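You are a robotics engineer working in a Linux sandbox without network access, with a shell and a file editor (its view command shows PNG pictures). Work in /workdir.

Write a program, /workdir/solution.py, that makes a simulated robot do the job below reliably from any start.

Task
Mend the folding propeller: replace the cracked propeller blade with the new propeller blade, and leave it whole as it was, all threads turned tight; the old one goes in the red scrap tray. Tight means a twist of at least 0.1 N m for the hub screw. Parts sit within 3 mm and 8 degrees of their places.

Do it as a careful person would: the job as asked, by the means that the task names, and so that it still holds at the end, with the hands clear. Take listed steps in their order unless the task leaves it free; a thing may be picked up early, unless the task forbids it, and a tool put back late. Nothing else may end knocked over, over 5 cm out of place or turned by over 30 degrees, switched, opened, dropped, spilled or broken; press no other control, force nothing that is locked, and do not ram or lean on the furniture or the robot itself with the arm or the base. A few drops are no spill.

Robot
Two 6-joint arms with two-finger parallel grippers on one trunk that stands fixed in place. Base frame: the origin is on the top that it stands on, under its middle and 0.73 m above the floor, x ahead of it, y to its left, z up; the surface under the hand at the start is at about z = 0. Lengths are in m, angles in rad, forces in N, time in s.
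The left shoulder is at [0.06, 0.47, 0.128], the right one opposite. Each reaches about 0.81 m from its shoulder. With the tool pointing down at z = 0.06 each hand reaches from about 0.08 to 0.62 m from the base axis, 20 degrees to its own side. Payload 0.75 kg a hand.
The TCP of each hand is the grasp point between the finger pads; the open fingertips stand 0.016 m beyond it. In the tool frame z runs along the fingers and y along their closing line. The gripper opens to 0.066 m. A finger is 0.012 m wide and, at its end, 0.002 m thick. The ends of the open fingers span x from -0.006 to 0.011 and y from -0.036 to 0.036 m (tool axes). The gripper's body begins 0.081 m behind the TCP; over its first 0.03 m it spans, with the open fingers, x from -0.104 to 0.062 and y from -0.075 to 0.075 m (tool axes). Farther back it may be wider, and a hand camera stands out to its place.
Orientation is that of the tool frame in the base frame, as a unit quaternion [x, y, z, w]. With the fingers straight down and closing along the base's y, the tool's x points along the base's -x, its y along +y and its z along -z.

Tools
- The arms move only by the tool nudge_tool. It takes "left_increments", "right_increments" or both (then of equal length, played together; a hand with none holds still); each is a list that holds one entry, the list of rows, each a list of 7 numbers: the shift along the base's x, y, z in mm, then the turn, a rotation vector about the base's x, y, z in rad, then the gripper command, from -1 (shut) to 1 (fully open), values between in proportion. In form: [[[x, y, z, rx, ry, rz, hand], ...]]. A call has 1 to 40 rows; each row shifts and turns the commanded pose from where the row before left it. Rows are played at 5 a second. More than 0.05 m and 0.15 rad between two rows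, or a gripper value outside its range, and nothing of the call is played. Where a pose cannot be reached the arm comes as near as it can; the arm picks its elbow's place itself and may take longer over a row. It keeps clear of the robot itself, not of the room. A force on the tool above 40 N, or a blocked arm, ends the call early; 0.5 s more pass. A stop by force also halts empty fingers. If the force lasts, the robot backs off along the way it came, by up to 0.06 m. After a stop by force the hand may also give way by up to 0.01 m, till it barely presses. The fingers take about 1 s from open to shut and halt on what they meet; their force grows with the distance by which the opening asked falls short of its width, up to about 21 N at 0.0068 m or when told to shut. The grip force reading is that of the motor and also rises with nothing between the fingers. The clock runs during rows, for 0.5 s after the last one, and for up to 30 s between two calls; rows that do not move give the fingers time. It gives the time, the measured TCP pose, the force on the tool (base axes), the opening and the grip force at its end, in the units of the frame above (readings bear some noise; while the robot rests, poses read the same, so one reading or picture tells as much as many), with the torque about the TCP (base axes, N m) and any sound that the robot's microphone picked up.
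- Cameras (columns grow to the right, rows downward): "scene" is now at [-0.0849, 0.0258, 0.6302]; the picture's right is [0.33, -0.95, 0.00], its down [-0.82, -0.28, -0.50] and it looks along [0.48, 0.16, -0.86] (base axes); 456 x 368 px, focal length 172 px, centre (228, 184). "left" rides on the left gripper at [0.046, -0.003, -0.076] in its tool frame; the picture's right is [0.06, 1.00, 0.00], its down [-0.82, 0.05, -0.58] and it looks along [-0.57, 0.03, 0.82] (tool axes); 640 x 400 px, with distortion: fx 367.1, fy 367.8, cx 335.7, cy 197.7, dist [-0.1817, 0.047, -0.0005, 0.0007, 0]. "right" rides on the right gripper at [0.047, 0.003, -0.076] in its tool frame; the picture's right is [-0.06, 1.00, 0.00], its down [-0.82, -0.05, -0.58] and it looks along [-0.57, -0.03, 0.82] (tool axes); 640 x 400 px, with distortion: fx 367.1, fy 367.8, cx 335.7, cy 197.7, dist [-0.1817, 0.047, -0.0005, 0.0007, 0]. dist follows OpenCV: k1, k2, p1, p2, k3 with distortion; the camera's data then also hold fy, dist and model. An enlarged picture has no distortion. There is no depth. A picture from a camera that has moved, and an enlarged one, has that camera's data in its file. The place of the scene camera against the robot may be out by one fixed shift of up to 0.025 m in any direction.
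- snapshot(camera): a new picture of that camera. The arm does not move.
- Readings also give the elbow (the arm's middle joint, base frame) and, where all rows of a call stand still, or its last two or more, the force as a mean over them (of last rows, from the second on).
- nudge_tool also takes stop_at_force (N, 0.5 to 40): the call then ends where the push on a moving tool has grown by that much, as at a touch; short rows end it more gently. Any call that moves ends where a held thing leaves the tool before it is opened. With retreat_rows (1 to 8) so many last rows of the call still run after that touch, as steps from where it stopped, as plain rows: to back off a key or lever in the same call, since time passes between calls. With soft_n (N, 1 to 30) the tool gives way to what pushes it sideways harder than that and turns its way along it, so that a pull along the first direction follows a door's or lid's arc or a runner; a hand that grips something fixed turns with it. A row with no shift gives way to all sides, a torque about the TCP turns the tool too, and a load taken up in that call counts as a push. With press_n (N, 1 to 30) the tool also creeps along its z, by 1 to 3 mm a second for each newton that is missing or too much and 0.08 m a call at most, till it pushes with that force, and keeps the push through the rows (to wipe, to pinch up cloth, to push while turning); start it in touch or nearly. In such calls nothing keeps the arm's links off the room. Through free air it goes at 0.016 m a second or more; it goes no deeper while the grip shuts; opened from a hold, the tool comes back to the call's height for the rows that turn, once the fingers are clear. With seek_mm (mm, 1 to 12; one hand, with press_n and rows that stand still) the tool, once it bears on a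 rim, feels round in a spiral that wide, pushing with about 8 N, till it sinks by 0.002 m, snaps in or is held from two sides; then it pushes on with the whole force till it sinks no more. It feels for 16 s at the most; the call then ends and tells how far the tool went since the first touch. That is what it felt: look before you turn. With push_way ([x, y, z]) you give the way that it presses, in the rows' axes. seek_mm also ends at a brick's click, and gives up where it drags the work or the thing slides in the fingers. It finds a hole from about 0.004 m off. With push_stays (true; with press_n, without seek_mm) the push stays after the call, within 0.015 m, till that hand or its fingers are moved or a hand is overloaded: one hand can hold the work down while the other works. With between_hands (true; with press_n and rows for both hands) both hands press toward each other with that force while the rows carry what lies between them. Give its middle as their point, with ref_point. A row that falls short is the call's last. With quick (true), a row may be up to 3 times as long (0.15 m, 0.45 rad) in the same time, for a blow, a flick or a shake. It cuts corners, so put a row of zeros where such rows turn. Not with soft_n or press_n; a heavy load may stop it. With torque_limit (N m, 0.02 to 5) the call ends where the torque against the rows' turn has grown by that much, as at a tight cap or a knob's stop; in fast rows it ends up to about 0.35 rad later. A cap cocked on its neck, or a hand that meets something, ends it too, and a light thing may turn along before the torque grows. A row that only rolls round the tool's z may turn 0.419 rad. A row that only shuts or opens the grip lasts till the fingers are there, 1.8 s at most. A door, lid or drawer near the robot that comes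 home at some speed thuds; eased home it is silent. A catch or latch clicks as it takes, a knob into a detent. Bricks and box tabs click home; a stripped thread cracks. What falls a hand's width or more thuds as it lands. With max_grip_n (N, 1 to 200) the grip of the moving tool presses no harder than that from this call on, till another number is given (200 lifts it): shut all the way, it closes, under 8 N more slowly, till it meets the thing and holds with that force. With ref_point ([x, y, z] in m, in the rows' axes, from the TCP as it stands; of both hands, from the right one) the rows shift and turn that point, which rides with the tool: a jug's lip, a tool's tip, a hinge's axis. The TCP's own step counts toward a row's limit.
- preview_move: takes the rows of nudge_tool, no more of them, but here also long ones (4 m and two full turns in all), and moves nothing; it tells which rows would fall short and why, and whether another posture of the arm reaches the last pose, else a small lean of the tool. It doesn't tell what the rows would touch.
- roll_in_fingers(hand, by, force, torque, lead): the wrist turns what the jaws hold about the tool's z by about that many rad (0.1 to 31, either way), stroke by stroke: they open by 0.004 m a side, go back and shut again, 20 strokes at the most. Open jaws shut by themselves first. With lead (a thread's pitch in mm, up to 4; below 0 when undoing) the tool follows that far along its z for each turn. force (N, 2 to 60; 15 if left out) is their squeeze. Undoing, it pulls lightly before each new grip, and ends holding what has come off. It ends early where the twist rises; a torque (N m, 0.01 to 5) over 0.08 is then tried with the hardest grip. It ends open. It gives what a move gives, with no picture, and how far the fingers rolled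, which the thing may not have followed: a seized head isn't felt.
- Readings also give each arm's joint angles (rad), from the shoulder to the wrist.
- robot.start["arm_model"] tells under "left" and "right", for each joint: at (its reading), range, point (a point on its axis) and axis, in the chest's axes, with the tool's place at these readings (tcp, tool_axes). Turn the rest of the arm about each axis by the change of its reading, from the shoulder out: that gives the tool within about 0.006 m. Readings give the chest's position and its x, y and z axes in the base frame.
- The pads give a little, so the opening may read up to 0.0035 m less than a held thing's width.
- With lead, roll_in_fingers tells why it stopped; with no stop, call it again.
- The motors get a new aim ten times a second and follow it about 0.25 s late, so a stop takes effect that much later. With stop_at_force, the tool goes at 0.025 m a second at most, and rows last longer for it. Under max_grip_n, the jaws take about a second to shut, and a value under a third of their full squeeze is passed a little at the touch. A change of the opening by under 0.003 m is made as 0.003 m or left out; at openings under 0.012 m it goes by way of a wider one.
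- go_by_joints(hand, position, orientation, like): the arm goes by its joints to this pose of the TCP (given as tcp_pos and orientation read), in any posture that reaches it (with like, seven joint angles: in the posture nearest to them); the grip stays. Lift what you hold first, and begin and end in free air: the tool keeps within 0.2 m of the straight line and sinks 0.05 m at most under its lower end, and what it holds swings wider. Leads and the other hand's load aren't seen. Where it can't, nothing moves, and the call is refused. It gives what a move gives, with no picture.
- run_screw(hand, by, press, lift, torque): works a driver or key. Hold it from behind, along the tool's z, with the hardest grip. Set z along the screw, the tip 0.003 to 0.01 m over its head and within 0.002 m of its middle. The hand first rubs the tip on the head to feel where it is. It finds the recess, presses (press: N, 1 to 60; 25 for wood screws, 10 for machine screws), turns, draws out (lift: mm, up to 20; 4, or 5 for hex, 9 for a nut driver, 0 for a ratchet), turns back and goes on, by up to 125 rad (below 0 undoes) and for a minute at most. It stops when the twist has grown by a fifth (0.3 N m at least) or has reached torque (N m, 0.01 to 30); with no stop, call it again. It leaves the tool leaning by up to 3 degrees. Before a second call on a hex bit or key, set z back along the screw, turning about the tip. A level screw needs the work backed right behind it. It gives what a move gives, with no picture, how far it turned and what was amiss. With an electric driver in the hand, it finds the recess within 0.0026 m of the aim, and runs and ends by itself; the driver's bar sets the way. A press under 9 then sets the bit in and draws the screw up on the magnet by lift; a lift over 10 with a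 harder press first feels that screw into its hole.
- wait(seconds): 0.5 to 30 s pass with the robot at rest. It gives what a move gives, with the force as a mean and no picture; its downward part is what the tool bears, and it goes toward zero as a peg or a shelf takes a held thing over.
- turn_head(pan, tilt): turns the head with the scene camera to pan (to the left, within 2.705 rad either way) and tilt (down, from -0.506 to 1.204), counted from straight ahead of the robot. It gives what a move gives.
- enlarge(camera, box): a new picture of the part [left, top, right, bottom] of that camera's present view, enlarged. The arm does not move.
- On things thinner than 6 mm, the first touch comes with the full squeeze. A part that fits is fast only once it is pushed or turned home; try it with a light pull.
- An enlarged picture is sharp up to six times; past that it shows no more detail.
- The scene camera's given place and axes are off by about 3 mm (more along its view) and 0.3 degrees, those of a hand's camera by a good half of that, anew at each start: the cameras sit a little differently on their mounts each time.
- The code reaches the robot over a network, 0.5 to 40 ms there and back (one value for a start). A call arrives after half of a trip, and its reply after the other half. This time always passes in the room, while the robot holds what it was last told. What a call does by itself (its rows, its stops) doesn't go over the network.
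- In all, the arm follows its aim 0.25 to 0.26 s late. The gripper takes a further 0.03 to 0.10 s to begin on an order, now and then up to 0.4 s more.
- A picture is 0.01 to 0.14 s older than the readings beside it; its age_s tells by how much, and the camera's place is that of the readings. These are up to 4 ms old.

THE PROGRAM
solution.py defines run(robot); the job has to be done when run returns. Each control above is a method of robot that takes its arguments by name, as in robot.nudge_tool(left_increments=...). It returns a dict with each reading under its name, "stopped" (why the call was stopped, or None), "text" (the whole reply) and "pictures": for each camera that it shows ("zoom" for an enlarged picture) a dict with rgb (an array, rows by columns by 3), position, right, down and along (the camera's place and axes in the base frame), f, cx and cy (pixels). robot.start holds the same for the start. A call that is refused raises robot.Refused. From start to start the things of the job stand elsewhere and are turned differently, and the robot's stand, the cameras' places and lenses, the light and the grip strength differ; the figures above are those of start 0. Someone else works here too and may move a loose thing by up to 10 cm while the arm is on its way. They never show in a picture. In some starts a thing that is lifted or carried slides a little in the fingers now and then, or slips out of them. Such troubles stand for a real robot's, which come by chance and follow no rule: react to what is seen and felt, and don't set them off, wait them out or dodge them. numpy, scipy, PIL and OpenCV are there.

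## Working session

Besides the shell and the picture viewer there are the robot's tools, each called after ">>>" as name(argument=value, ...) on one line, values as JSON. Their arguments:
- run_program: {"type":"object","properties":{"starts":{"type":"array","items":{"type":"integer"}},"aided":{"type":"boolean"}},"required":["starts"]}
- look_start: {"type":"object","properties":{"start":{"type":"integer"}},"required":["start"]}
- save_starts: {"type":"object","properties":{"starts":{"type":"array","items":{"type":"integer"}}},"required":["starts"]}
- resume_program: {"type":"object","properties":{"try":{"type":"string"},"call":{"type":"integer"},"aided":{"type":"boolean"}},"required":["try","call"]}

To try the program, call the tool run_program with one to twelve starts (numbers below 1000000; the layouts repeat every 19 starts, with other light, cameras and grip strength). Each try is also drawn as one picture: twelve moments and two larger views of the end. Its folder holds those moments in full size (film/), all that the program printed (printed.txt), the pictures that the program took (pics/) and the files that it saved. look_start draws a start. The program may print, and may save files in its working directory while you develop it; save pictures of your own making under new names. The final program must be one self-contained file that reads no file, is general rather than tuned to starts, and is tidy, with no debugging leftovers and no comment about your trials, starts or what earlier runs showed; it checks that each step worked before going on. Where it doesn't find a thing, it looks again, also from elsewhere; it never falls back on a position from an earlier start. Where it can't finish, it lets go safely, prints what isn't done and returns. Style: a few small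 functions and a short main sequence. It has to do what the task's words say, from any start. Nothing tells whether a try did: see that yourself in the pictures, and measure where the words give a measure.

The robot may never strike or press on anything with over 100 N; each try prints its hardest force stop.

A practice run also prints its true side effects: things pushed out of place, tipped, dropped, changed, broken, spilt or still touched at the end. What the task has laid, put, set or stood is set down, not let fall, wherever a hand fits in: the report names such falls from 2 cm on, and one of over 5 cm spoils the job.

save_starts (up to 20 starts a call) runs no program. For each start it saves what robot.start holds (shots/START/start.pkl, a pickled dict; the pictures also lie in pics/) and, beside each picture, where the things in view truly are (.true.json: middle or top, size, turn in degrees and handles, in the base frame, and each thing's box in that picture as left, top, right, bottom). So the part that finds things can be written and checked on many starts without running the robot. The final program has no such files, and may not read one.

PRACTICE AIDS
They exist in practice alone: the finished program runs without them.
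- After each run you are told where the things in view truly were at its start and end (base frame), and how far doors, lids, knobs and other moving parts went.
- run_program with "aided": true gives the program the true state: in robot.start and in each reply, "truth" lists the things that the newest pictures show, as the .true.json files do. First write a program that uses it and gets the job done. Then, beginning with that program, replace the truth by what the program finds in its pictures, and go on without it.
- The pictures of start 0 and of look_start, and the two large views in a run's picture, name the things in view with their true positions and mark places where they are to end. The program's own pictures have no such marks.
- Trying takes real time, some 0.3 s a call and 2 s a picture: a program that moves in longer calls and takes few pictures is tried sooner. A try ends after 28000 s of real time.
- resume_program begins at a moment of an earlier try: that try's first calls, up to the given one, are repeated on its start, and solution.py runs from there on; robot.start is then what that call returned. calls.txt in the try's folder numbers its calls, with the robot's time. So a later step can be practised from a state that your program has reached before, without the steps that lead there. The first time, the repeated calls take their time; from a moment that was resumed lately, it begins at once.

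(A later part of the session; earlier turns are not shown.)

```bash
cd /workdir && sed -n 520,1060p solution.py
```

```text
        for i in range(0, len(aims), 40):
            rows = self.rows(aims[i:i + 40], openings[i:i + 40])
            reply = self.take(self.robot.nudge_tool(**{self.side + '_increments': [rows]}, **options))
            stop = reply['stopped'] or next((key for key in reply if 'out of reach' in key), None)
            self.aim, self.opening = aims[i:i + 40][-1], openings[i:i + 40][-1]
            if stop:
                self.aim, self.lost = self.q + self.sag, True
                return stop
        return None

    def sync(self):
        """Sets the aim by the joints, in free air, after which it is known exactly."""
        self.aim, self.lost = self.q + self.sag, False
        T = self.forward(self.aim)[0]
        self.take(self.robot.go_by_joints(hand=self.side, position=list(T[:3, 3] / 1000),
                                          orientation=list(Rotation.from_matrix(T[:3, :3]).as_quat()),
                                          like=list(np.insert(self.aim, 2, 0))))

    def solve(self, T, q):
        return self.inverse(T, q + self.offset) - self.offset

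    def plan(self, *path, margin=1.):
        """The joint angles at the end of a path of poses, or None where it is not in easy reach."""
        q, room = self.solve(path[0], np.array([.9, .2, 1.4, 0, 1.4, 0])), margin * JOINT_MARGIN
        q[5] = wrap(q[5])
        for T in path:
            q = self.solve(T, q)
            within = np.all((q > self.limits[:, 0] + room) & (q < self.limits[:, 1] - room))
            if not within or norm(minus(T, self.forward(q + self.offset)[0])) > .01:
                return None
        return q

    def may_reach(self, poses):
        """A quick first check of many poses, by the place of the wrist."""
        x, y, z = ((poses @ WRIST)[:, :3] - self.pivots[1]).T
        swing = np.arctan2(y, x) * self.axes[0, 2] - self.offset[0]
        distance = norm([x, y, z], axis=0)
        return (swing < self.limits[0, 1] - JOINT_MARGIN[0]) & (distance > 230) & (distance < 580)

    def play(self, qs, free=True):
        """Runs through joint angles and rests at the last; moves in free air teach the sag and the friction."""
        start, way, aims = self.q, np.zeros(6), []
        for before, q in zip([start, *qs], qs):
            way = np.clip(way + (q - before) / .0006, -1, 1)
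            aims.append(q + self.sag + way * self.band)
        jump = minus(self.forward(aims[0])[0], self.forward(self.aim)[0])
        lead_in = np.linspace(self.aim, aims[0], 2 * int(max(norm(jump[:3]) / 45, norm(jump[3:]) / .14)) + 2)[1:-1]
        stop = self.send([*lead_in, *aims, aims[-1], qs[-1] + self.sag])
        if free and not self.lost:
            miss = np.clip(qs[-1] - self.q, -.015, .015) * (np.abs(way) == 1) * [.4, .8, .8, .4, .4, .4]
            local = np.exp(-norm((self.q - start)[:3]) / .2) / 2
            self.sag = self.sag + miss * (1 - local)
            self.band = np.clip(self.band + miss * way * local, .3 * FRICTION_BAND, 2 * FRICTION_BAND)
        return stop

    def line(self, T, step):
        A, qs = self.pose, [self.q]
        way = minus(T, A)
        count = int(np.ceil(max(norm(way[:3]) / step, norm(way[3:]) / .1, 1)))
        for share in np.arange(1, count + 1) / count:
            qs.append(self.solve(plus(A, way * share), qs[-1]))
        return qs[1:]

    def go(self, T, step=25):
        return self.play(self.line(T, step))

    def press(self, T, step=2):
        """Goes toward a pose that may lie beyond what the hand touches: each mm beyond makes about 0.75 N."""
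        return self.play(self.line(T, step), free=False)

    def wiggle(self, size=3):
        """Circles the aim, which frees the joints from their friction and lets a part slide off a chamfer."""
        T = self.pose
        steps = [self.solve(flat(size * np.cos(a), size * np.sin(a)) @ T, self.q) - self.q for a in np.arange(8) * np.pi / 2]
        self.send([self.aim + step + np.sign(step) * self.band * .7 for step in steps] + [self.aim])

    def swing(self, T, step=30):
        """Goes to a pose in free air, at an even height and within the joints' limits."""
        q, height = self.plan(T, margin=.3), self.pose[2, 3]
        if q is None:
            raise Failure(f'the {self.side} arm cannot reach {T[:3, 3].round()}')
        poses = [self.forward(between)[0] for between in np.linspace(self.q, q, 9)]
        ways = np.array([minus(B, A) for A, B in zip(poses, poses[1:])])
        count = int(8 * max(norm(ways[:, :3], axis=1).max() / step, norm(ways[:, 3:], axis=1).max() / .11)) + 1
        qs = []
        for between, z in zip(np.linspace(self.q, q, count + 1), np.linspace(height, T[2, 3], count + 1)):
            there = self.forward(between + self.offset)[0]
            qs.append(self.solve(above(there, max(z - there[2, 3], 0)), between))
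        stop = self.play(qs[1:])
        if stop or np.abs(self.q - q).max() > .06:
            raise Mishap(f'the {self.side} arm was held up on its way: {stop}')

    def trim(self, T, slack=1., point=(0, 0, 0), tries=3):
        """Closes in on a pose, each time with the few joints that do so best; tells whether it got there."""
        weight = 1 / (slack * np.array([.4, .4, 1.3, .015, .015, .007]))
        subsets = [[j for j in range(6) if bits >> j & 1] for bits in range(1, 64)]
        for attempt in range(tries + 1):
            now, J = self.jacobian(self.q + self.offset, point)
            miss, J = minus(T @ pose(point), now) * weight, J * weight[:, None]
            if norm(miss) < 1.3 or attempt == tries or norm(miss[:3] / weight[:3]) > 15:
                return norm(miss) < 3
            options = []
            for use in subsets:
                step = np.zeros(6)
                step[use] = solve(J[:, use].T @ J[:, use] + np.eye(len(use)) / .03 ** 2, J[:, use].T @ miss)
                cost = norm(miss - J @ step) ** 2 + norm(step / .03) ** 2 + norm((J * JITTER)[:, use]) ** 2
                options.append((cost, tuple(step)))
            self.play([self.q + min(options)[1]])

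    def roll(self, *moves, rate=.14, **options):
        """Turns the last joint alone through pairs of angle and opening."""
        aims, openings = [self.aim], []
        for angle, opening in moves:
            count = max(1, int(np.ceil(abs(angle) / rate)))
            aims += [aims[-1] + np.eye(6)[5] * angle * i / count for i in range(1, count + 1)]
            openings += [opening] * count
        return self.send(aims[1:], openings, **options)

    def jaws(self, opening, **options):
        self.send([self.aim], [opening], **options)
        return self.gap


# ---------------------------------------------------------------- the things: convex hulls, each with its kind of edge

def aerofoil(profile):
    return np.vstack([grid([x], (-half, half), [z]) for x, half, z in profile])


def moved(T, outlines):
    return [(apply(T, hull), channel) for hull, channel in outlines]


def toned(outlines, channel):
    return [(hull, channel) for hull, _ in outlines]


BASE = [(grid((-30, 30), (-180, 180), (0, 6)), 'blue')] + [
    (lathe([(4.3, 8.4)], x, y), 'light') for x in (-19.5, 19.5) for y in (-110, 110)]
MOTOR = [(lathe([(32.5, 52), (32.5, 60.5), (31, 62)]), 'solid')]
RING = lathe([(11.4, 0), (12, .6), (12, 9.4), (11.4, 10)])
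OTHER_RING = RING + (0, 18, 62), 'dark'
BARE_HUB = MOTOR + [(lathe([(3, 62), (3, 97), (1.9, 99)]), 'dark'), OTHER_RING]
FORK = [(grid((13 * side, 17.5 * side), (-164, -152), (62, 70.5)), 'any') for side in (-1, 1)]
CAP = [(lathe([(26.7, 0), (26.7, 7.3), (14, 25), (11.4, 31.2), (6.5, 34.3), (2, 36)]), 'orange')]
PLATE = [(lathe([(27, 0), (27, 3.3), (26.3, 4)]), 'any'), (lathe([(7.5, 4), (7.5, 15.5)]), 'any')]
SCREW = [(lathe([(5.25, 0), (5.25, 2.7), (4.4, 4)]), 'any')]
BLOCK = [(grid((-35, 35), (-15, 15), [7]), 'light')]
TRAY = [(grid((-115, 115), (-37.5, 37.5), (0, 22)), 'red')]
AEROFOIL = [(aerofoil([(33, 12.2, 3.5), (43, 15.2, 3.5), (58, 16.5, 3), (76, 16.3, 3), (104, 14.2, 2.5), (125, 12.2, 2),
                       (150, 8.6, 2), (162, 5.9, 1.5), (168, 1.5, 1.5)]), 'any')]
BLADE = [(RING, 'any'), (lathe([(5.2, 10)]), 'any'), *AEROFOIL]
RING_FACE = [(lathe([(12, 9.4), (11.4, 10)]), 'any'), BLADE[1]]
LOOSE_BLADE = toned(BLADE[::2], 'slate') + BLADE[1:2]

CAP_SEAT, PLATE_SEAT, BLADE_SEAT = flat(0, 0, 75), flat(0, 0, 72, np.pi / 2), flat(0, -18, 62, -np.pi / 2)
OTHER_SEAT = flat(0, 0, 0, np.pi) @ BLADE_SEAT
BLOCK_CORNERS = [flat(29.5 * a, 9.5 * b, 7, turn - a * b * np.pi / 4) for a, b, turn in product((-1, 1), (-1, 1), (0, np.pi))]
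UPRIGHTS = [lathe([(32.5, 6), (32.5, 35), (32.5, 62), (3, 99)], n=12)] + [
    grid((-17, 0, 17), (152 * side, 164 * side), (6, 40, 72)) for side in (-1, 1)]
TRAY_RIM = np.vstack([grid(np.r_[-115:116:10], (-37.5, 37.5), [22]), grid((-115, 115), np.r_[-30:31:10], [22])])
BLADE_BOX = grid(np.r_[0:169:21], (-17, 17), (0, 10))

BLADE_MIDDLE = (78, 0, 5)
PLATE_RESTS = [pose(), flat(0, 0, 7)]
BLADE_RESTS = [pose(), flat(0, 0, 7), flat(0, 0, 62)] + [
    pose((0, 0, z), (0, slope, 0)) for a in np.radians(np.r_[4:42:4]) for z, slope in ((2 + 12 * a, -a), (168 * np.sin(a), a))]

# Points of a thing and round it, with the colour that each group shows.
JIG_MARKS = [(grid((-24, -18), np.r_[-150:-59:15, 60:151:15], [6]), 'blue'), (lathe([(10, 88), (20, 88)], n=8), 'orange'),
             (grid([-42], np.r_[-170:171:20], [0]), 'mat')]
TRAY_MARKS = [(grid(np.r_[-108:109:18], (-28, 0, 28), [15]), 'red'), (grid((-130, 130), (-20, 0, 20), [15]), 'mat')]
BLOCK_MARKS = [(grid(np.r_[-30:31:10], (-9, 9), [7]), 'white'),
               (np.vstack([grid(np.r_[-30:31:15], (-24, 24), [4]), grid((-44, 44), (-10, 0, 10), [4])]), 'mat')]
CAP_MARKS = [(lathe([(r, z)], n=12), colour) for r, z, colour in ((10, 20, 'orange'), (20, 10, 'orange'), (42, 0, 'not_orange'))]
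PLATE_MARKS = [(lathe([(r, 4)], n=12), 'grey') for r in (10, 22)] + [(arc, 'ground') for arc in np.split(lathe([(34, 2)], n=16), 4)]
BLADE_MARKS = [(lathe([(8.5, 10)], n=10), 'slate'),
               (np.vstack([grid(np.r_[18:131:14], [0], [4]), grid((60, 80, 100), (-10, 10), [4])]), 'slate')] + [
    (np.array([(-22, 6, 4), (22, 16, 4), (150, 18, 4), (178, 4, 4), *grid(np.r_[0:141:20], [24], [4])]) * (1, side, 1), 'not_slate')
    for side in (-1, 1)]
SCRAP_MARKS = [(BLADE_MARKS[1][0] + (0, 0, 4), 'grey'), (grid(np.r_[0:161:20], (-26, 26), [8]), 'red')]
NEW_HINTS, OLD_HINTS = [[(BLADE_MARKS[1][0], 'mid_tone'), (grid((146, 152, 158), (-3, 3), [3]), tip)]
                        for tip in ('rather_warm', 'rather_pale')]


# ---------------------------------------------------------------- the bench

SAFE_Z = 155
PARKED = dict(left=down(300, 330, 220, -.5), right=down(300, -330, 220, .5))
TABLE_MIDDLE = np.array([250, -30, 0])
HAND_BODY = grid((-104, 62), (-75, 75), [-81])


class Grip:
    """The tool's pose on a thing, the thing's width there, and the lift that takes it off its peg."""

    def __init__(self, place, width, lift=25):
        self.pose, self.width, self.lift = place, width, lift


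class Screw:
    """A hub screw: its hole's x and its head's place on the plate, its turns out from its seat, its cross's angle."""

    def __init__(self, x):
        self.x, self.place, self.out, self.angle = x, (x, 0), 0., None


def pinch(x, height, width, yaw=0, pitch=0, lift=25):
    """A grip by the place and the height of the fingertips."""
    return Grip(down(x, 0, height + 6 * abs(np.sin(pitch)), yaw, pitch) @ pose((0, 0, -16)), width, lift)


LEANS = [*product((0, .25, -.25, .45, -.45), (0, .35, -.35)), *product((.6, -.6), (0, .35, -.35)),
         *product((.45, -.45, .6, -.6), (.55, -.55))]
BLADE_GRIPS = [pinch(0, 3, 24, flip + skew, pitch) for pitch, skew in LEANS for flip in (0, np.pi)]
EDGE_GRIPS = {side: [pinch(x, -2.5, width, flip, pitch) for pitch in (0, .25, .45, -.25, .6, -.45) for flip in (0, np.pi)]
              for side, x, width in ((1, 104, 28), (-1, 70, 33))}
PLATE_GRIPS = [pinch(1.5, 6, 15, 0, pitch, 40) for pitch in (0, -.2, -.35)]
CAP_GRIPS = [pinch(0, 17, 27.5, yaw, lift=45) for yaw in np.radians([15, -45, 75])]
RING_GRIP = BLADE_GRIPS[0]


class Bench:
    """The robot's parts and the things of the job."""

    def __init__(self, robot):
        self.robot, self.belief = robot, Belief()
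        self.arms = self.left, self.right = [Arm(robot, self.belief, side) for side in ('left', 'right')]
        self.head = Head(robot, self.belief)
        self.jig = Body(self.belief, 'propeller jig', BASE + moved(CAP_SEAT, CAP), JIG_MARKS)
        self.tray = Body(self.belief, 'scrap tray', TRAY, TRAY_MARKS)
        self.block = Body(self.belief, 'screw block', BLOCK, BLOCK_MARKS)
        self.cap = Body(self.belief, 'spinner cap', CAP, CAP_MARKS, CAP_SEAT, CAP_GRIPS)
        self.plate = Body(self.belief, 'hub plate', PLATE, PLATE_MARKS, PLATE_SEAT, PLATE_GRIPS, PLATE_RESTS)
        self.new = Body(self.belief, 'new blade', BLADE, BLADE_MARKS, BLADE_SEAT, BLADE_GRIPS, BLADE_RESTS, NEW_HINTS)
        self.old = Body(self.belief, 'cracked blade', BLADE, BLADE_MARKS, BLADE_SEAT, BLADE_GRIPS, BLADE_RESTS, OLD_HINTS)
        self.parts, self.screws = [self.cap, self.plate, self.old, self.new], [Screw(-18), Screw(18)]
        for thing in (self.jig, self.tray, self.new):
            thing.local = pose(TABLE_MIDDLE)

    def uprights(self):
        """What stands up from the jig's base, as convex hulls; nothing before the jig has been found."""
        seats = [OTHER_SEAT] + [BLADE_SEAT] * (self.jig in (self.old.parent, self.new.parent))
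        hulls = UPRIGHTS + [apply(seat, BLADE_BOX) for seat in seats]
        return [apply(self.jig.pose, hull) for hull in hulls if self.jig.found]

    def obstacles(self):
        return np.vstack([*self.uprights(), apply(self.tray.pose, TRAY_RIM)])

    def holder(self, thing):
        return thing.parent if thing.parent in self.arms and thing.parent.gap > 4 else None


def overhead(T):
    return above(T, max(SAFE_Z - T[2, 3], 0))


def rise(arm):
    if arm.pose[2, 3] < SAFE_Z - 15:
        arm.go(overhead(arm.pose))
    if arm.lost:
        arm.sync()


def travel(arm, T):
    """Takes the hand over everything on the bench to above a pose."""
    rise(arm)
    arm.swing(overhead(T))


def park(*arms):
    for arm in arms:
        if norm(minus(arm.pose, PARKED[arm.side])[:3]) > 40:
            travel(arm, PARKED[arm.side])


# ---------------------------------------------------------------- finding things

def calibrate_fingers(arm):
    """Finds where the camera sits relative to the fingertips, by each finger and then by both."""
    fingers = Body(arm.belief, 'fingers', [(finger(arm.gap, side, 50), 'dark') for side in (-1, 1)])
    fingers.put(pose(), np.zeros(6), arm)
    arm.eye.put(arm.eye.local, (2, 2, 3, .003, .003, .003), arm)
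    view = arm.look(apply(arm.pose, (2, 0, 14)), 105, past_fingers=False)
    for outline in fingers.outlines:
        fit(view, fingers, [outline], .5)
    if not fit(view, fingers, least=.7):
        raise Mishap(f'the {arm.side} fingers do not show clearly')


def screw_rise(bench, screw):
    """How far a screw's head stands above the plate."""
    plate = bench.plate
    return np.clip(screw.out if plate.parent is bench.jig else 0 if plate.parent else 7 - plate.pose[2, 3], 0, 7)


def outlines_of(bench, thing):
    """The edges by which a thing is known where it is now."""
    if thing is bench.plate:
        return PLATE + [moved(pose((screw.x, 0, 4 + screw_rise(bench, screw))), SCREW)[0] for screw in bench.screws]
    return LOOSE_BLADE if thing.outlines is BLADE and not thing.parent and thing.pose[2, 3] < 40 else thing.outlines


def colour_share(view, points, colour):
    """The share of these points, as far as they show, that have a colour."""
    u = view.project(points)
    u = u[view.shows(u)]
    return map_coordinates(view.colours[colour], [u[:, 1], u[:, 0]], order=1).mean() if len(u) > 2 else 1


def agreement(view, thing):
    """How well a picture shows a thing's colours: those of its two main marks and, on the table, those round it."""
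    shares = [colour_share(view, apply(thing.pose, points), colour) for points, colour in thing.marks]
    return min(*shares[:2], 1 if thing.parent else np.mean(shares[2:] or 1))


def sight(bench, arm, thing, point=None, width=None, least=.25):
    """Measures a thing by a hand's camera; tells whether it is there, as far as the camera can see."""
    view = arm.look(point, width)
    if not width and sum(len(view.outline(hull)[1]) for hull, _ in placed(thing, thing.outlines)) < 30:
        return True
    return fit(view, thing, outlines_of(bench, thing), least) and agreement(view, thing) > .5


def table_view(bench):
    return bench.head.look(TABLE_MIDDLE, 900).without(bench.uprights())


def overview(bench):
    park(*bench.arms)
    return table_view(bench)


def views_round(bench, point):
    """Pictures of the table near a point: by the head, then by each hand from several sides."""
    yield overview(bench)
    for arm in bench.arms[::-1]:
        for yaw in (2.4, 1.6, .8, 0, -.8, -1.6, -2.4):
            ways = [flat(*point[:2], 0, yaw) @ down(-45, 0, z) for z in (260, 220, 180)]
            ways = [T for T in ways if arm.plan(T) is not None]
            if ways and not any(arm is thing.parent for thing in bench.parts):
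                arm.opening = FULL_OPEN
                travel(arm, ways[0])
                yield arm.look().frozen()
        park(arm)
    yield overview(bench)


def propped(view, part):
    """Whether a loose part may rest on something else than the bare mat."""
    return colour_share(view, apply(part.pose, np.vstack([p for p, _ in part.marks[2:]])), 'mat') < .92


def middle_of(thing):
    return apply(thing.pose, BLADE_MIDDLE if thing.outlines is BLADE else (0, 0, 0))


def twins(bench, thing):
    """The other blades, which might be taken for this one."""
    others = [blade.pose for blade in (bench.old, bench.new) if blade.found and blade is not thing]
    return [apply(T, BLADE_BOX) for T in (*others, bench.jig.pose @ OTHER_SEAT) if thing.outlines is BLADE]


def headings(bench, thing):
    return [yaw_of(thing.pose)] if thing in (bench.cap, bench.plate) else np.arange(-np.pi, np.pi, .04)


def locate(bench, thing, view):
    """Searches one picture for a thing that lies in plain sight; tells whether it is there."""
    place, score = find([view.without(twins(bench, thing))], [*thing.marks, *thing.hints], thing.pose[:2, 3], 370,
                        headings(bench, thing))
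    if score < (.85 if thing.fallen else .6):
        return False
    thing.put(place, lying(10, .06))
    if thing.grips and propped(view, thing):
        thing.put(above(place, 5), (10, 10, 7, .06, .08, .06))
    close = bench.head.look(place[:3, 3], 400).without(bench.uprights() * (thing is not bench.jig))
    fit(close, thing, PLATE if thing is bench.plate else outlines_of(bench, thing), .25)
    return True


def locate_hidden(bench, thing, views):
    """Searches pictures from several sides for a thing that may be half hidden or lean; tells whether it is there."""
    views = [view.without(twins(bench, thing) or bench.uprights()) for view in views]
    place, score = find(views, [*thing.marks, *thing.hints], middle_of(thing), 240, headings(bench, thing), thing.rests, 3)
    if score > .3:
        thing.put(place, (4, 4, 4, .1, .05, .05))
    return score > .3


def on_hub(bench, part):
    """Whether a part lies on the hub; a blade may lie beside its pin."""
    seat, is_blade = bench.jig.pose @ part.seat, part.outlines is BLADE
    travel(bench.right, seat @ part.grips[0].pose)
    view = bench.right.look() if is_blade else bench.right.look(seat[:3, 3], 110)
    if part is bench.plate and fit(view, bench.jig, [OTHER_RING], .5):
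        return False
    was = part.pose
    for aside in (0, 10, -10, 19, -19) if is_blade else [0]:
        part.put(part.seat @ flat(0, aside, 0, -aside / 140), (3, 3, 4, .08, .08, .06), bench.jig)
        if fit(view, part, least=.45) and agreement(view, part) > .5:
            return True
    part.put(was, np.zeros(6))
    return False


def search(bench, thing):
    """Finds a thing on the hub or on the table, round where it last was."""
    if thing.parent and on_hub(bench, thing):
        return
    views = views_round(bench, middle_of(thing))
    first = next(views)
    if not (locate(bench, thing, first) or locate_hidden(bench, thing, [first, *views])):
        raise Failure(f'the {thing.name} was not found')


def head_likeness(view, centres):
    """How much each point is like the middle of a screw's top, whose face ends in two circular edges."""
    level = view.circles(centres, (2.7, 4.1, 3, 4.4), 64)
    across, middle = level[:, 2:] - level[:, :2], level[:, 2:] + level[:, :2]
    along = .45 * (np.roll(middle, 1, 2) - np.roll(middle, -1, 2))
    return (across ** 2 / (across ** 2 + along ** 2 + .04 ** 2)).mean((1, 2))


def orient_plate(bench):
    """Finds by its screws how the plate is turned."""
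    plate, arm = bench.plate, bench.right
    lookouts = (down(*plate.pose[:2, 3], SAFE_Z, yaw_of(plate.pose) + turn) @ pose((30, 0, 0)) for turn in (0, -1, 1, -2))
    travel(arm, next((T for T in lookouts if arm.plan(T) is not None), PARKED['right']))
    fit(arm.look(plate.pose[:3, 3], 170), plate, least=.2)
    view = arm.look(apply(plate.pose, (0, 0, 8)), 80)
    fit(view, plate, least=.2)
    tops = lathe(product(np.arange(16.5, 19.6, .3), (7.7, 11, 14.5)), n=360)
    likeness = head_likeness(view, apply(plate.pose, tops)).reshape(-1, 360).max(0)
    likeness = (likeness + np.roll(maximum_filter1d(likeness, 9, mode='wrap'), 180)) / 2
    turn = wrap(2 * np.radians(likeness.argmax())) / 2
    if likeness.max() < .35:
        raise Failure('the screws are no longer in the hub plate')
    if not can_take(bench, arm, (plate.pose @ flat(0, 0, 0, turn))[None], PLATE_GRIPS[0]):
        turn += np.pi
    plate.put(plate.local @ flat(0, 0, 0, turn), (1, 1, .5, .003, .003, .05), plate.parent)


def crack_contrast(bench, blade):
    """How much thin bright lines stand out on a blade."""
    view = bench.head.look(apply(blade, (90, 0, 0)), 200)
    ridges = cv2.morphologyEx(view.channels['light'], cv2.MORPH_TOPHAT, np.ones((9, 9)))
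    u = view.project(apply(blade, grid(np.r_[60:125], np.r_[-8:9], [4])))
    return np.percentile(map_coordinates(ridges, [u[:, 1], u[:, 0]], order=1), 96)


def survey(bench, jig):
    """Finds the jig, with the cracked blade on its -y side, and the loose things; measures the arms against the jig."""
    for arm in bench.arms:
        calibrate_fingers(arm)
    for thing in (jig, bench.tray, bench.new):
        search(bench, thing)
    cracks = [crack_contrast(bench, jig.pose @ flat(0, 0, 0, turn) @ BLADE_SEAT) for turn in (0, np.pi)]
    if cracks[1] > cracks[0]:
        jig.put(jig.pose @ flat(0, 0, 0, np.pi), lying(15, .02))
    hub = jig.pose[:2, 3]
    for arm, places in ((bench.left, [(230, 130), (300, 170)]), (bench.right, hub - [(90, 110), (45, 0), (30, 60)])):
        for place in places:
            travel(arm, down(*place, 165, np.arctan2(*(hub - place)[::-1])))
            fit(arm.look(), jig, least=.25)
        park(arm)
    bench.cap.put(CAP_SEAT, np.zeros(6), jig)
    bench.plate.put(PLATE_SEAT, (.1, .1, .1, 0, 0, .01), jig)
    bench.old.put(BLADE_SEAT, (.4, .4, .2, .003, .003, .015), jig)


# ---------------------------------------------------------------- choosing places and grips

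def clearance(bench, cell=2):
    """A function that tells how far points of the table now are from anything that is not bare mat."""
    xs, ys = np.arange(-100, 600, cell), np.arange(-520, 520, cell)
    bare = cv2.medianBlur((chart([overview(bench)], xs, ys, 0)('mat') > .55).astype(np.uint8), 3)
    room = cv2.distanceTransform(np.pad(bare, 1), cv2.DIST_L2, 5)[1:-1, 1:-1] * cell
    return lambda p: map_coordinates(room, [(p[..., 0] - xs[0]) / cell, (p[..., 1] - ys[0]) / cell], order=1)


def hand_hits(T, points):
    x, y, z = apply(inv(T), points).T
    body = (z < -75) & (x > -110) & (x < 70) & (np.abs(y) < 82)
    camera = (z < -55) & (x > 15) & (x < 75) & (np.abs(y) < 30)
    fingers = (z < 16) & (np.abs(x - 3) < 17 - .3 * z) & (np.abs(y) < 32 - .4 * z)
    return np.any(body | camera | fingers)


def workable(bench, arm, places, grip, margin=1.):
    """Those places of a thing at which the arm can come down with this grip."""
    obstacles = bench.obstacles()
    for place in places[arm.may_reach(places @ grip.pose)]:
        T = place @ grip.pose
        clear = place[2, 3] > 50 or not hand_hits(T, obstacles)
        if clear and arm.plan(T, margin=margin) is not None and arm.plan(overhead(T), T, margin=.5) is not None:
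            yield place


def can_take(bench, arm, places, grip, margin=1.):
    return next(workable(bench, arm, places, grip, margin), None) is not None


def parking_spots(bench, part):
    """Bare places for a round part, the best first: in easy reach of the right arm, out of the way of the blades."""
    room, spots = clearance(bench), grid(np.arange(100, 560, 10), np.arange(-480, -130, 10), [0])
    reach = norm(spots[:, :2] - bench.right.pivots[0, :2], axis=1)
    merit = (np.minimum(room(spots), 60) - .04 * np.abs(reach - 380)) * (reach > 280)
    for other, distance in ((bench.jig, 150), (bench.cap, 100)):
        merit[norm(spots - other.pose[:3, 3] * [1, 1, 0], axis=1) < distance] = 0
    yaw = yaw_of(bench.jig.pose @ part.seat)
    return np.reshape([flat(*spots[i], yaw) for i in np.argsort(-merit) if merit[i] > 30], (-1, 4, 4))


def block_corners(bench):
    """Places for the plate on the screw block, with the hand clear of what stands behind it.

    There the screws hang beside the block; on the mat they stand on their tips and may topple.
    """
    block, arm, lookout = bench.block, bench.right, down(*apply(bench.jig.pose, (60, -90, SAFE_Z)))
    views = [overview(bench)]
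    if not bench.holder(bench.plate) and arm.plan(lookout) is not None:
        arm.opening = FULL_OPEN
        travel(arm, lookout)
        views.append(arm.look().without(bench.uprights()))
    place, score = find(views, block.marks, bench.jig.pose[:2, 3], 220)
    block.put(place, lying(6, .06))
    views = [*views[1:], bench.head.look(place[:3, 3], 300).without(bench.uprights())]
    if score < .7 or not any([fit(view, block, least=.3) for view in views]):
        return np.zeros((0, 4, 4))
    room, lines = clearance(bench), [grid(np.r_[0:600:4], [block.pose[1, 3] + y], [0]) for y in (-80, 0, 80)]
    mat_end = min(line[room(line) > 0, 0].max(initial=0) for line in lines)
    depth = lambda corner: apply(corner @ PLATE_GRIPS[0].pose, HAND_BODY)[:, 0].max()
    corners = sorted((block.pose @ corner for corner in BLOCK_CORNERS), key=depth)
    return np.reshape([corner for corner in corners
                       if depth(corner) < mat_end + 55 and norm((corner - bench.cap.pose)[:2, 3]) > 62], (-1, 4, 4))


def relay_spots(bench, elbow_room=16):
    """Bare places for a blade, the best first; the elbow room is what its aerofoil needs to each side."""
    room, turns = clearance(bench), np.array([flat(0, 0, 0, yaw) for yaw in np.radians(np.arange(-180, 180, 15))])
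```

```bash
cd /workdir && sed -n 1060,1587p solution.py
```

```text
    room, turns = clearance(bench), np.array([flat(0, 0, 0, yaw) for yaw in np.radians(np.arange(-180, 180, 15))])
    spots = np.concatenate([pose(place) @ turns for place in grid(np.r_[140:420:8], np.r_[-240:140:16], [0])])
    axis = np.stack([spots[:, :3, 3] + x * spots[:, :3, 0] for x in range(0, 169, 21)])
    margin = (room(axis) - np.c_[[22, 14, 16, 16, elbow_room, elbow_room, 14, 10, 4]]).min(0)
    merit = np.minimum(margin, 25) - .15 * norm(axis[0] - (235, 0, 0), axis=1)
    return spots[[i for i in np.argsort(-merit) if margin[i] > 8]]


def tray_spots(bench):
    return np.array([bench.tray.pose @ flat(0, 0, 4, turn) @ pose((-78, 0, 0)) for turn in (0, np.pi)])


def blade_grips(blade):
    """The grips that suit a blade where it is; up by the hub the hand has to stay nearly upright."""
    lean = .3 if blade.pose[2, 3] > 50 else .7
    return [RING_GRIP] if blade.parent else [grip for grip in blade.grips if -(blade.pose @ grip.pose)[2, 2] > np.cos(lean)]


def ways_to_take(bench, thing, margin):
    """The arms and grips by which a thing can be had."""
    if bench.holder(thing):
        return [(thing.parent, thing.grip)]
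    grips, arms = (blade_grips(thing), bench.arms) if thing.outlines is BLADE else (thing.grips, [bench.right])
    return ((arm, grip) for grip in grips for arm in arms if can_take(bench, arm, thing.pose[None], grip, margin))


# ---------------------------------------------------------------- taking, putting down, fitting

def check_hold(bench, thing):
    if not bench.holder(thing):
        raise Mishap(f'the {thing.name} has left the fingers')


def approach(bench, arm, thing, grip):
    """Goes down to a thing while watching it, until the open fingers stand round it."""
    hand = lambda height=0: above(thing.pose @ grip.pose, height)
    park(*(other for other in bench.arms if other is not arm))
    arm.opening = FULL_OPEN
    travel(arm, hand())
    for height, width in ((None, None), (55, None), (22, 95)):
        if height:
            arm.opening = grip.width + (12 if width else 30)
            arm.go(hand(height))
        if not thing.parent:
            bench.belief.fade(thing.slot, 1, np.multiply(lying(3, .03), [1, 1, 0, 0, 0, 1]))
        if not sight(bench, arm, thing, apply(hand(), (0, 0, 12)) if width else None, width):
            raise Mishap(f'the {thing.name} is not where it was')
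    arm.go(hand(6), 8)
    arm.trim(hand(5), 1.5, tries=2)
    arm.press(hand())


def take(bench, arm, thing, grip):
    """Grips a thing and lifts it."""
    if bench.holder(thing):
        return
    approach(bench, arm, thing, grip)
    hand = lambda: thing.pose @ grip.pose
    if abs(arm.pose[2, 3] - hand()[2, 3]) > 1.2:
        arm.trim(hand(), 1, tries=1)
    if not -4 < arm.jaws(0) - grip.width < 1.2:
        arm.jaws(grip.width + 12)
        raise Mishap(f'the fingers missed the {thing.name}')
    home, local = (thing.local, lying(1, .02), thing.parent), inv(arm.pose) @ thing.pose
    local[1, 3] -= apply(local @ grip.pose, (0, 0, 0))[1]
    thing.put(local, (1, .4, 1, .01, .02, .03), arm)
    thing.grip, top = grip, above(arm.pose, grip.lift)
    arm.go(top, 4)
    check_hold(bench, thing)
    if arm.pose[2, 3] < top[2, 3] - grip.lift / 2:
        arm.press(arm.pose)
        arm.jaws(grip.width + 12)
        thing.put(*home)
        raise Mishap(f'the {thing.name} does not come free')
    rise(arm)
    check_hold(bench, thing)


def watch_tip(blade):
    """Measures a held blade by its tip; gives the rest of that picture if the tip shows."""
    view = blade.parent.look(apply(blade.pose, (135, 0, 0)), 110)
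    return fit(view, blade, AEROFOIL, .35) and view.without([apply(blade.pose, AEROFOIL[0][0])])


def examine(bench, thing):
    """Measures how a thing sits in the fingers: it may have slid, and a blade may droop."""
    check_hold(bench, thing)
    arm, tip_in_view = thing.parent, thing.grip is RING_GRIP
    thing.put(thing.local, (2, .4, 2, .008, .1 if tip_in_view else .04, .04), arm)
    if thing.outlines is BLADE and not (tip_in_view and watch_tip(thing)):
        sight(bench, arm, thing)
    sight(bench, arm, thing, apply(arm.pose, (0, 0, 12)), 95)


def watch_support(bench, thing, support):
    """Measures what a held thing is to be laid on; tells whether it shows."""
    support.put(support.pose, lying(4, .03))
    held = apply(thing.pose, np.vstack([hull for hull, _ in thing.outlines]))
    return fit(thing.parent.look().without([held, *bench.uprights()]), support, least=.2)


def set_down(bench, thing, place, support=None):
    """Carries a held thing to a place on the mat or on a support and lets go of it there."""
    arm, base = thing.parent, lambda: support.pose if support else pose()
    local, doubt = inv(base()) @ place, 0
    hand = lambda height: above(base() @ local, height) @ inv(thing.local)
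    travel(arm, hand(0))
    if support is bench.tray and agreement(table_view(bench), support) < .7:
        raise Mishap(f'the {support.name} is not where it was')
    if support:
        watch_support(bench, thing, support)
    arm.go(hand(30))
    examine(bench, thing)
    if support is bench.block and not watch_support(bench, thing, support):
        doubt = np.array([0, 0, 4, .05, .05, 0])
    arm.go(hand(12), 8)
    arm.trim(hand(9), 2.5, tries=2)
    arm.press(hand(-1.5), 3)
    check_hold(bench, thing)
    if thing.pose[2, 3] > place[2, 3] + 8:
        raise Mishap(f'the place for the {thing.name} is not free')
    arm.jaws(thing.grip.width + 9)
    thing.put(flat(*thing.pose[:2, 3], place[2, 3], yaw_of(thing.pose)), np.add(lying(3, .04), doubt))
    arm.go(above(arm.pose, 25), 6)
    rise(arm)


def carry(bench, thing, places, support=None):
    """Takes a thing to the first of these places that an arm can; tells whether there is one."""
    for margin in (2, 1):
        for arm, grip in ways_to_take(bench, thing, margin):
            for place in workable(bench, arm, places, grip, margin):
                take(bench, arm, thing, grip)
                set_down(bench, thing, place, support)
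                return True
    return False


def put_aside(bench, part):
    if part is bench.plate and carry(bench, part, block_corners(bench), bench.block):
        return
    if not carry(bench, part, relay_spots(bench) if part.outlines is BLADE else parking_spots(bench, part)):
        raise Failure(f'there is no room in reach for the {part.name}')


def hand_over(bench, blade, takers):
    """Lays a blade where one of these arms can have it with its grip; tells whether there is such a place."""
    spots = relay_spots(bench)
    for margin in (2, 1):
        for (taker, next_grip), (arm, grip) in product(takers, ways_to_take(bench, blade, margin)):
            for spot in workable(bench, arm, spots[taker.may_reach(spots @ next_grip.pose)], grip, margin):
                if can_take(bench, taker, spot[None], next_grip, margin):
                    take(bench, arm, blade, grip)
                    set_down(bench, blade, spot)
                    return True
    return False


def tipping(spot, grip, side):
    """The hand's way down to where a blade stands on its edge, and sideways to tip it over."""
    T = spot @ pose(turn=(-.35 * side, 0, 0)) @ grip.pose
    return [overhead(T)] + [pose(side * sweep * spot[:3, 1] + (0, 0, height)) @ T
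                            for sweep, height in ((0, 30), (0, 13), (6.5, 23), (38, 23))]


def shift_on_edge(bench, blade, side=1):
    """Moves a blade by its aerofoil, which stands up on its edge in the squeeze; tells whether an arm can.

    Tipped toward its y side the blade lies as before, tipped the other way it is turned over.
    """
    spots, obstacles = relay_spots(bench, 40), bench.obstacles()
    for grip, arm in product(EDGE_GRIPS[side], bench.arms):
        near = arm.may_reach(spots @ grip.pose) & can_take(bench, arm, blade.pose[None], grip)
        for path in (tipping(spot, grip, side) for spot in spots[near]):
            if arm.plan(*path, margin=2) is not None and not any(hand_hits(T, obstacles) for T in path):
                approach(bench, arm, blade, grip)
                arm.jaws(0)
                arm.press(above(blade.pose @ grip.pose, 12))
                arm.jaws(0)
                arm.go(above(arm.pose, 20), 4)
                travel(arm, path[0])
                arm.go(path[1])
                arm.press(path[2], 4)
                arm.jaws(arm.gap + 13)
                for T in path[3:]:
                    arm.go(T, 3)
                blade.fallen = True
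                search(bench, blade)
                return True
    return False


def ring_rolls(bench, blade):
    """Measures from several sides how far the ring of a blade on the mat is rolled."""
    for angle, arm in product((1.57, -1.57, 1, -1, 2.15, -2.15), bench.arms):
        lookout = flat(*blade.pose[:2, 3], 0, yaw_of(blade.pose) + angle) @ down(-170, 0, SAFE_Z)
        if arm.plan(lookout) is not None:
            park(*(other for other in bench.arms if other is not arm))
            travel(arm, lookout)
            blade.put(flat(*blade.pose[:2, 3], 0, yaw_of(blade.pose)), lying(4, .03))
            if fit(arm.look(apply(blade.pose, (50, 0, 0)), 230).without(bench.uprights()), blade, LOOSE_BLADE, .25):
                level = blade.pose
                blade.put(level @ pose(turn=(-.04, 0, 0)), (1, 1, 1.5, .3, .02, 0))
                view = arm.look(apply(level, (0, 0, 8)), 70).without(bench.uprights())
                seen, roll = fit(view, blade, RING_FACE, .6), blade.pose[2, 1]
                blade.put(level, lying(2, .02))
                if seen:
                    yield roll


def face_up(bench, blade):
    """Lays a fallen blade on the bare mat with its right side up; upside down it rests rolled by 5 degrees."""
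    if blade.parent or abs(blade.pose[2, 3]) > 2 or propped(overview(bench), blade):
        put_aside(bench, blade)
    for _ in range(8):
        rolls = list(islice(ring_rolls(bench, blade), 3))
        if rolls and np.median(rolls) > -.036:
            blade.fallen = False
            return
        if not (rolls and shift_on_edge(bench, blade, -1)):
            put_aside(bench, blade)
    raise Failure(f'the {blade.name} does not turn over')


def bring_to(bench, blade, takers):
    """Passes a blade over the table until one of these arms can have it with its grip."""
    any_grip = [(arm, grip) for grip in BLADE_GRIPS for arm in dict(takers)]
    for _ in range(7):
        if any(way in takers for way in ways_to_take(bench, blade, 1)):
            return
        if not (hand_over(bench, blade, takers) or hand_over(bench, blade, any_grip) or shift_on_edge(bench, blade)):
            break
    raise Failure(f'the {blade.name} cannot be brought into reach')


def watch_hub(bench, part):
    """Measures a held part and the hub under it in one picture; tells whether both show."""
    arm, jig = bench.right, bench.jig
    depth, width, hub = (55, 110, toned(MOTOR, 'not_blue')) if part is bench.cap else (70, 95, BARE_HUB)
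    view = arm.look(apply(jig.pose, (0, 0, depth)), width)
    shows = fit(view, part, BLADE[:2] if part is bench.new else outlines_of(bench, part), .25)
    view = view.without(hull for hull, _ in placed(part, part.outlines))
    if fit(view, jig, hub, .3):
        return shows
    bench.belief.fade(arm.slot[6:], 1, 2 * FLEX_SIGMA)
    return fit(view, jig, hub, .2) and shows


def line_up(bench, part, hand):
    """Brings a held part to a pose just over its peg, and a blade's tip over its fork; tells whether all is in sight."""
    examine(bench, part)
    watch_hub(bench, part)
    bench.right.go(hand(), 5)
    check_hold(bench, part)
    part.put(part.local, (.3, .1, .3, .003, .015, .005), bench.right)
    under_tip = part is bench.new and watch_tip(part)
    if under_tip:
        fit(under_tip, bench.jig, FORK, .3)
    return watch_hub(bench, part)


def mount(bench, part, entry, catch, push, aim=(0, 0), attempts=9):
    """Lowers a held part over its peg and pushes it home.

    It meets the peg at the entry's height above its seat, and is on it once it has sunk to the catch's.
    The cap slides in the fingers under the push, so its snap tells that it is home.
    """
    arm, seat = bench.right, lambda: flat(*aim) @ bench.jig.pose @ part.seat
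    hand, height = lambda up: above(seat(), up) @ inv(part.local), lambda: (part.pose - seat())[2, 3]
    travel(arm, hand(entry + 20))
    arm.go(hand(entry + 20))
    arm.heard = ''
    for attempt in range(attempts):
        if not line_up(bench, part, lambda: hand(entry + 5)):
            continue
        aside = .35 * np.sqrt(attempt) * np.array([-np.sin(2.4 * attempt - 2.4), -np.cos(2.4 * attempt - 2.4)])
        arm.trim(flat(*aside) @ hand(entry + 3), .9, part.local[:3, 3])
        arm.press(above(arm.pose, entry - 7 - height()))
        arm.wiggle()
        if height() < catch:
            arm.press(above(arm.pose, -push - height()), 3)
            if 'snap' in arm.heard if part is bench.cap else height() < 3 and norm((part.pose - seat())[:2, 3]) < 4:
                break
        arm.go(above(arm.pose, entry + 5 - height()), 5)
    else:
        put_aside(bench, part)
        raise Mishap(f'the {part.name} does not go onto the hub in this grip')
    arm.press(arm.pose)
    arm.jaws(part.grip.width + 10)
    part.put(part.seat, (.4, .4, .3, .003, .003, .03), bench.jig)
    arm.go(above(arm.pose, 30), 5)
    if not sight(bench, arm, part, apply(part.pose, (0, 0, 8)), 100):
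        raise Mishap(f'the {part.name} does not sit on the hub')


# ---------------------------------------------------------------- the screws

SWEEP, SCREW_GAP, HEAD_GAP = .55, 18, 9.8
THREAD, PAST_SEAT = 6., .06  # in turns, of 1 mm each


def screw_grip(bench, screw, height, roll=0):
    """The tool's pose round a screw's head, with the fingertips so high above the plate."""
    return bench.plate.pose @ down(*screw.place, 19.2 + height, np.pi * (screw.x > 0)) @ pose((1.5, 0, 0), (0, 0, roll))


def stroke_ends(bench, screw, way):
    """The tool's roll at the start and the end of a stroke: the boss and the wrist's range limit it."""
    arm = bench.right
    room = arm.limits[5] + [.06, -.06] - arm.plan(screw_grip(bench, screw, 0), margin=-1)[5]
    return np.clip([-SWEEP, SWEEP], *room)[::way]


def watch_screw(bench, screw):
    """Measures the place of a screw's head and the angle of its cross."""
    plate, offsets = bench.plate.pose, np.arange(-3.5, 3.6, .12)
    view = bench.right.look(apply(plate, (.7 * screw.x, 0, 8)), 60)
    centres = grid(screw.x + offsets, offsets, [8 + np.clip(screw.out, 0, THREAD)])
    likeness = head_likeness(view, apply(plate, centres))
    if likeness.max() < .42:
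        raise Mishap('a hub screw does not show in its hole')
    best = centres[likeness.argmax()]
    notches, face = view.circles(apply(plate, best), (3.1, 3.7), 120)[0]
    wave = np.tanh(np.abs(notches - face) / .25) @ np.exp(4j * np.arange(120) * np.pi / 60)
    screw.place, screw.angle = best[:2], np.angle(wave) / 4


def reach_screw(bench, screw, way):
    """Brings the open fingers down round a screw's head."""
    arm = bench.right
    hand = lambda extra, roll=0: screw_grip(bench, screw, max(screw.out - 2, .5) + extra, roll)
    screw.place = screw.x, 0
    arm.jaws(SCREW_GAP)
    travel(arm, hand(0))
    fit(arm.look(), bench.jig, BASE + moved(PLATE_SEAT, PLATE), .25)
    for extra in (24, 11):
        arm.go(hand(extra))
        sight(bench, arm, bench.plate, apply(bench.plate.pose, (0, 0, 10)), 75)
    arm.go(hand(1), 4)
    arm.trim(hand(1))
    arm.go(hand(1, stroke_ends(bench, screw, way)[0]))
    watch_screw(bench, screw)


def light_stroke(bench, screw, first, last):
    """Shuts the fingers on a screw's head, rolls them, opens them and rolls back; tells whether that went through."""
    arm, start = bench.right, screw_grip(bench, screw, max(screw.out - 2, .7), first)
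    if norm(minus(start, arm.pose) * [1, 1, .7, 20, 20, 20]) > 1:
        arm.go(start)
    return not arm.roll((0, 0), (last - first, 0), (0, 0), (0, SCREW_GAP), (first - last, SCREW_GAP), (0, SCREW_GAP), rate=.4)


def hard_stroke(bench, screw, first, last, press):
    """The same with the head deeper in the fingers and their tips on the plate; tells whether they shut on the head."""
    arm, start = bench.right, screw_grip(bench, screw, 3, first) @ pose((-1.3, 0, 0))
    arm.trim(start, 1.5, tries=2)
    arm.press(above(arm.pose, start[2, 3] - arm.pose[2, 3] - 3 - press), 25)
    held = abs(arm.jaws(0) - HEAD_GAP) < 1.5
    if held:
        arm.roll((last - first, 0), (0, 0), rate=.4)
    arm.jaws(SCREW_GAP)
    arm.press(above(arm.pose, 4), 25)
    arm.go(start)
    return held


def stroke(bench, screw, way, press=0):
    """Rolls a screw's head once, clockwise if the way is 1; tells whether it was held and whether it followed."""
    before, (first, last) = screw.angle, stroke_ends(bench, screw, way)
    held = hard_stroke(bench, screw, first, last, press) if press else light_stroke(bench, screw, first, last)
    if bench.right.lost:
        reach_screw(bench, screw, way)
    watch_screw(bench, screw)
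    sweep = abs(last - first)
    turned = .55 * sweep + wrap(4 * (way * (before - screw.angle) - .55 * sweep)) / 4
    screw.out -= way * turned / (2 * np.pi)
    return held, turned > .3 * sweep


def undo(bench, screw):
    """Runs a screw out of its thread; it stays standing in the plate."""
    screw.out, stalls = min(screw.out, THREAD - .7), 0
    reach_screw(bench, screw, -1)
    for _ in range(100):
        stiff = screw.out < .15 or stalls > 0 and screw.out < 2
        _, followed = stroke(bench, screw, -1, stiff * min(3 + 2 * stalls, 9))
        stalls = 0 if followed else stalls + 1
        if screw.out > THREAD + .35:
            return
    raise Failure('a hub screw does not come out')


def tighten(bench, screw):
    """Runs a screw down and on past its seat, until the fingers slip round it however hard they bear on the plate."""
    stalls = slips = 0
    reach_screw(bench, screw, 1)
    for _ in range(100):
        press = (screw.out < .45 or stalls > 0) * min(3 + 2 * stalls, 7)
        held, followed = stroke(bench, screw, 1, press)
        stalls, slips = (0, 0) if followed or screw.out > 2.5 else (stalls + 1, slips + (held and press > 0))
        if slips >= (4 if screw.out < -PAST_SEAT else 7):
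            return
        if stalls > 11:
            raise Mishap('the fingers get no hold of a hub screw')
    raise Failure('a hub screw does not go in')


# ---------------------------------------------------------------- the steps

def remove_cap(bench, cap):
    if cap.parent:
        put_aside(bench, cap)


def remove_plate(bench, plate):
    if plate.parent is bench.jig:
        for screw in bench.screws:
            undo(bench, screw)
    if plate.parent:
        put_aside(bench, plate)


def in_tray(bench):
    place, score = find([bench.head.look(bench.tray.pose[:3, 3], 320)], SCRAP_MARKS, bench.tray.pose[:3, 3], 110)
    return score > .64 and norm(apply(inv(bench.tray.pose) @ place, (78, 0, 0))) < 35


def scrap(bench, blade):
    search(bench, bench.tray)
    if not in_tray(bench):
        bring_to(bench, blade, [(arm, grip) for grip, arm in product(BLADE_GRIPS, bench.arms)
                                if can_take(bench, arm, tray_spots(bench), grip)])
        carry(bench, blade, tray_spots(bench), bench.tray)
    park(*bench.arms)
    if not in_tray(bench):
        raise Mishap(f'the {blade.name} is not in the tray')


def fit_blade(bench, blade):
    for _ in range(2):
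        if blade.fallen and not bench.holder(blade):
            face_up(bench, blade)
        bring_to(bench, blade, [(bench.right, RING_GRIP)])
    take(bench, bench.right, blade, RING_GRIP)
    mount(bench, blade, entry=9.7, catch=5.2, push=2, aim=(0, -.7))


def fetch(bench, part):
    """Takes the plate or the cap with a grip that also serves at the hub."""
    for arm, grip in ways_to_take(bench, part, 1):
        if can_take(bench, arm, (bench.jig.pose @ part.seat)[None], grip):
            return take(bench, arm, part, grip)
    raise Failure(f'the {part.name} is out of reach')


def fit_plate(bench, plate):
    fetch(bench, plate)
    for screw in bench.screws:
        screw.out = THREAD
    mount(bench, plate, entry=27, catch=22.5, push=2)


def tighten_screws(bench, _):
    for screw in bench.screws:
        tighten(bench, screw)


def fit_cap(bench, cap):
    fetch(bench, cap)
    mount(bench, cap, entry=10, catch=8.5, push=14, attempts=2)


def recover(bench, thing):
    """Takes the hands out of the way and finds the thing again, unless it is still held."""
    for arm in bench.arms:
        arm.take(bench.robot.wait(seconds=1))
    if thing.parent in bench.arms and not bench.holder(thing):
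        thing.put(inv(bench.jig.pose) @ thing.pose, np.zeros(6), bench.jig)
    park(*bench.arms)
    if not bench.holder(thing) and not (thing is bench.old and in_tray(bench)):
        bench.right.opening, thing.fallen = FULL_OPEN, thing.fallen or bool(thing.parent)
        search(bench, thing)
        if thing is bench.plate and all(screw.out > THREAD - .1 for screw in bench.screws):
            orient_plate(bench)


def persist(bench, step, thing, tries=6):
    for attempt in range(tries):
        try:
            if attempt:
                recover(bench, thing)
            return step(bench, thing)
        except Mishap as mishap:
            print(f'Trying again: {mishap}')
    raise Failure('it went wrong too often')


def let_go(bench):
    """Puts down whatever is still held and takes the hands clear."""
    try:
        for thing in bench.parts:
            if bench.holder(thing):
                put_aside(bench, thing)
        park(*bench.arms)
    except (Failure, bench.robot.Refused) as failure:
        print(f'The hands could not be cleared: {failure}')


STEPS = [('find the parts', survey, 'jig'),
         ('take the spinner cap off', remove_cap, 'cap'),
         ('undo the screws and take the hub plate off', remove_plate, 'plate'),
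         ('put the cracked blade in the scrap tray', scrap, 'old'),
         ('set the new blade on its pin', fit_blade, 'new'),
         ('put the hub plate back', fit_plate, 'plate'),
         ('turn the screws tight', tighten_screws, 'plate'),
         ('push the spinner cap on', fit_cap, 'cap')]


def run(robot):
    bench, todo = Bench(robot), list(STEPS)
    try:
        while todo:
            _, step, part = todo[0]
            persist(bench, step, getattr(bench, part))
            todo.pop(0)
    except (Failure, robot.Refused) as failure:
        print(f'Stopped, as {failure}. Not done: ' + '; '.join(name for name, _, _ in todo))
    let_go(bench)
```

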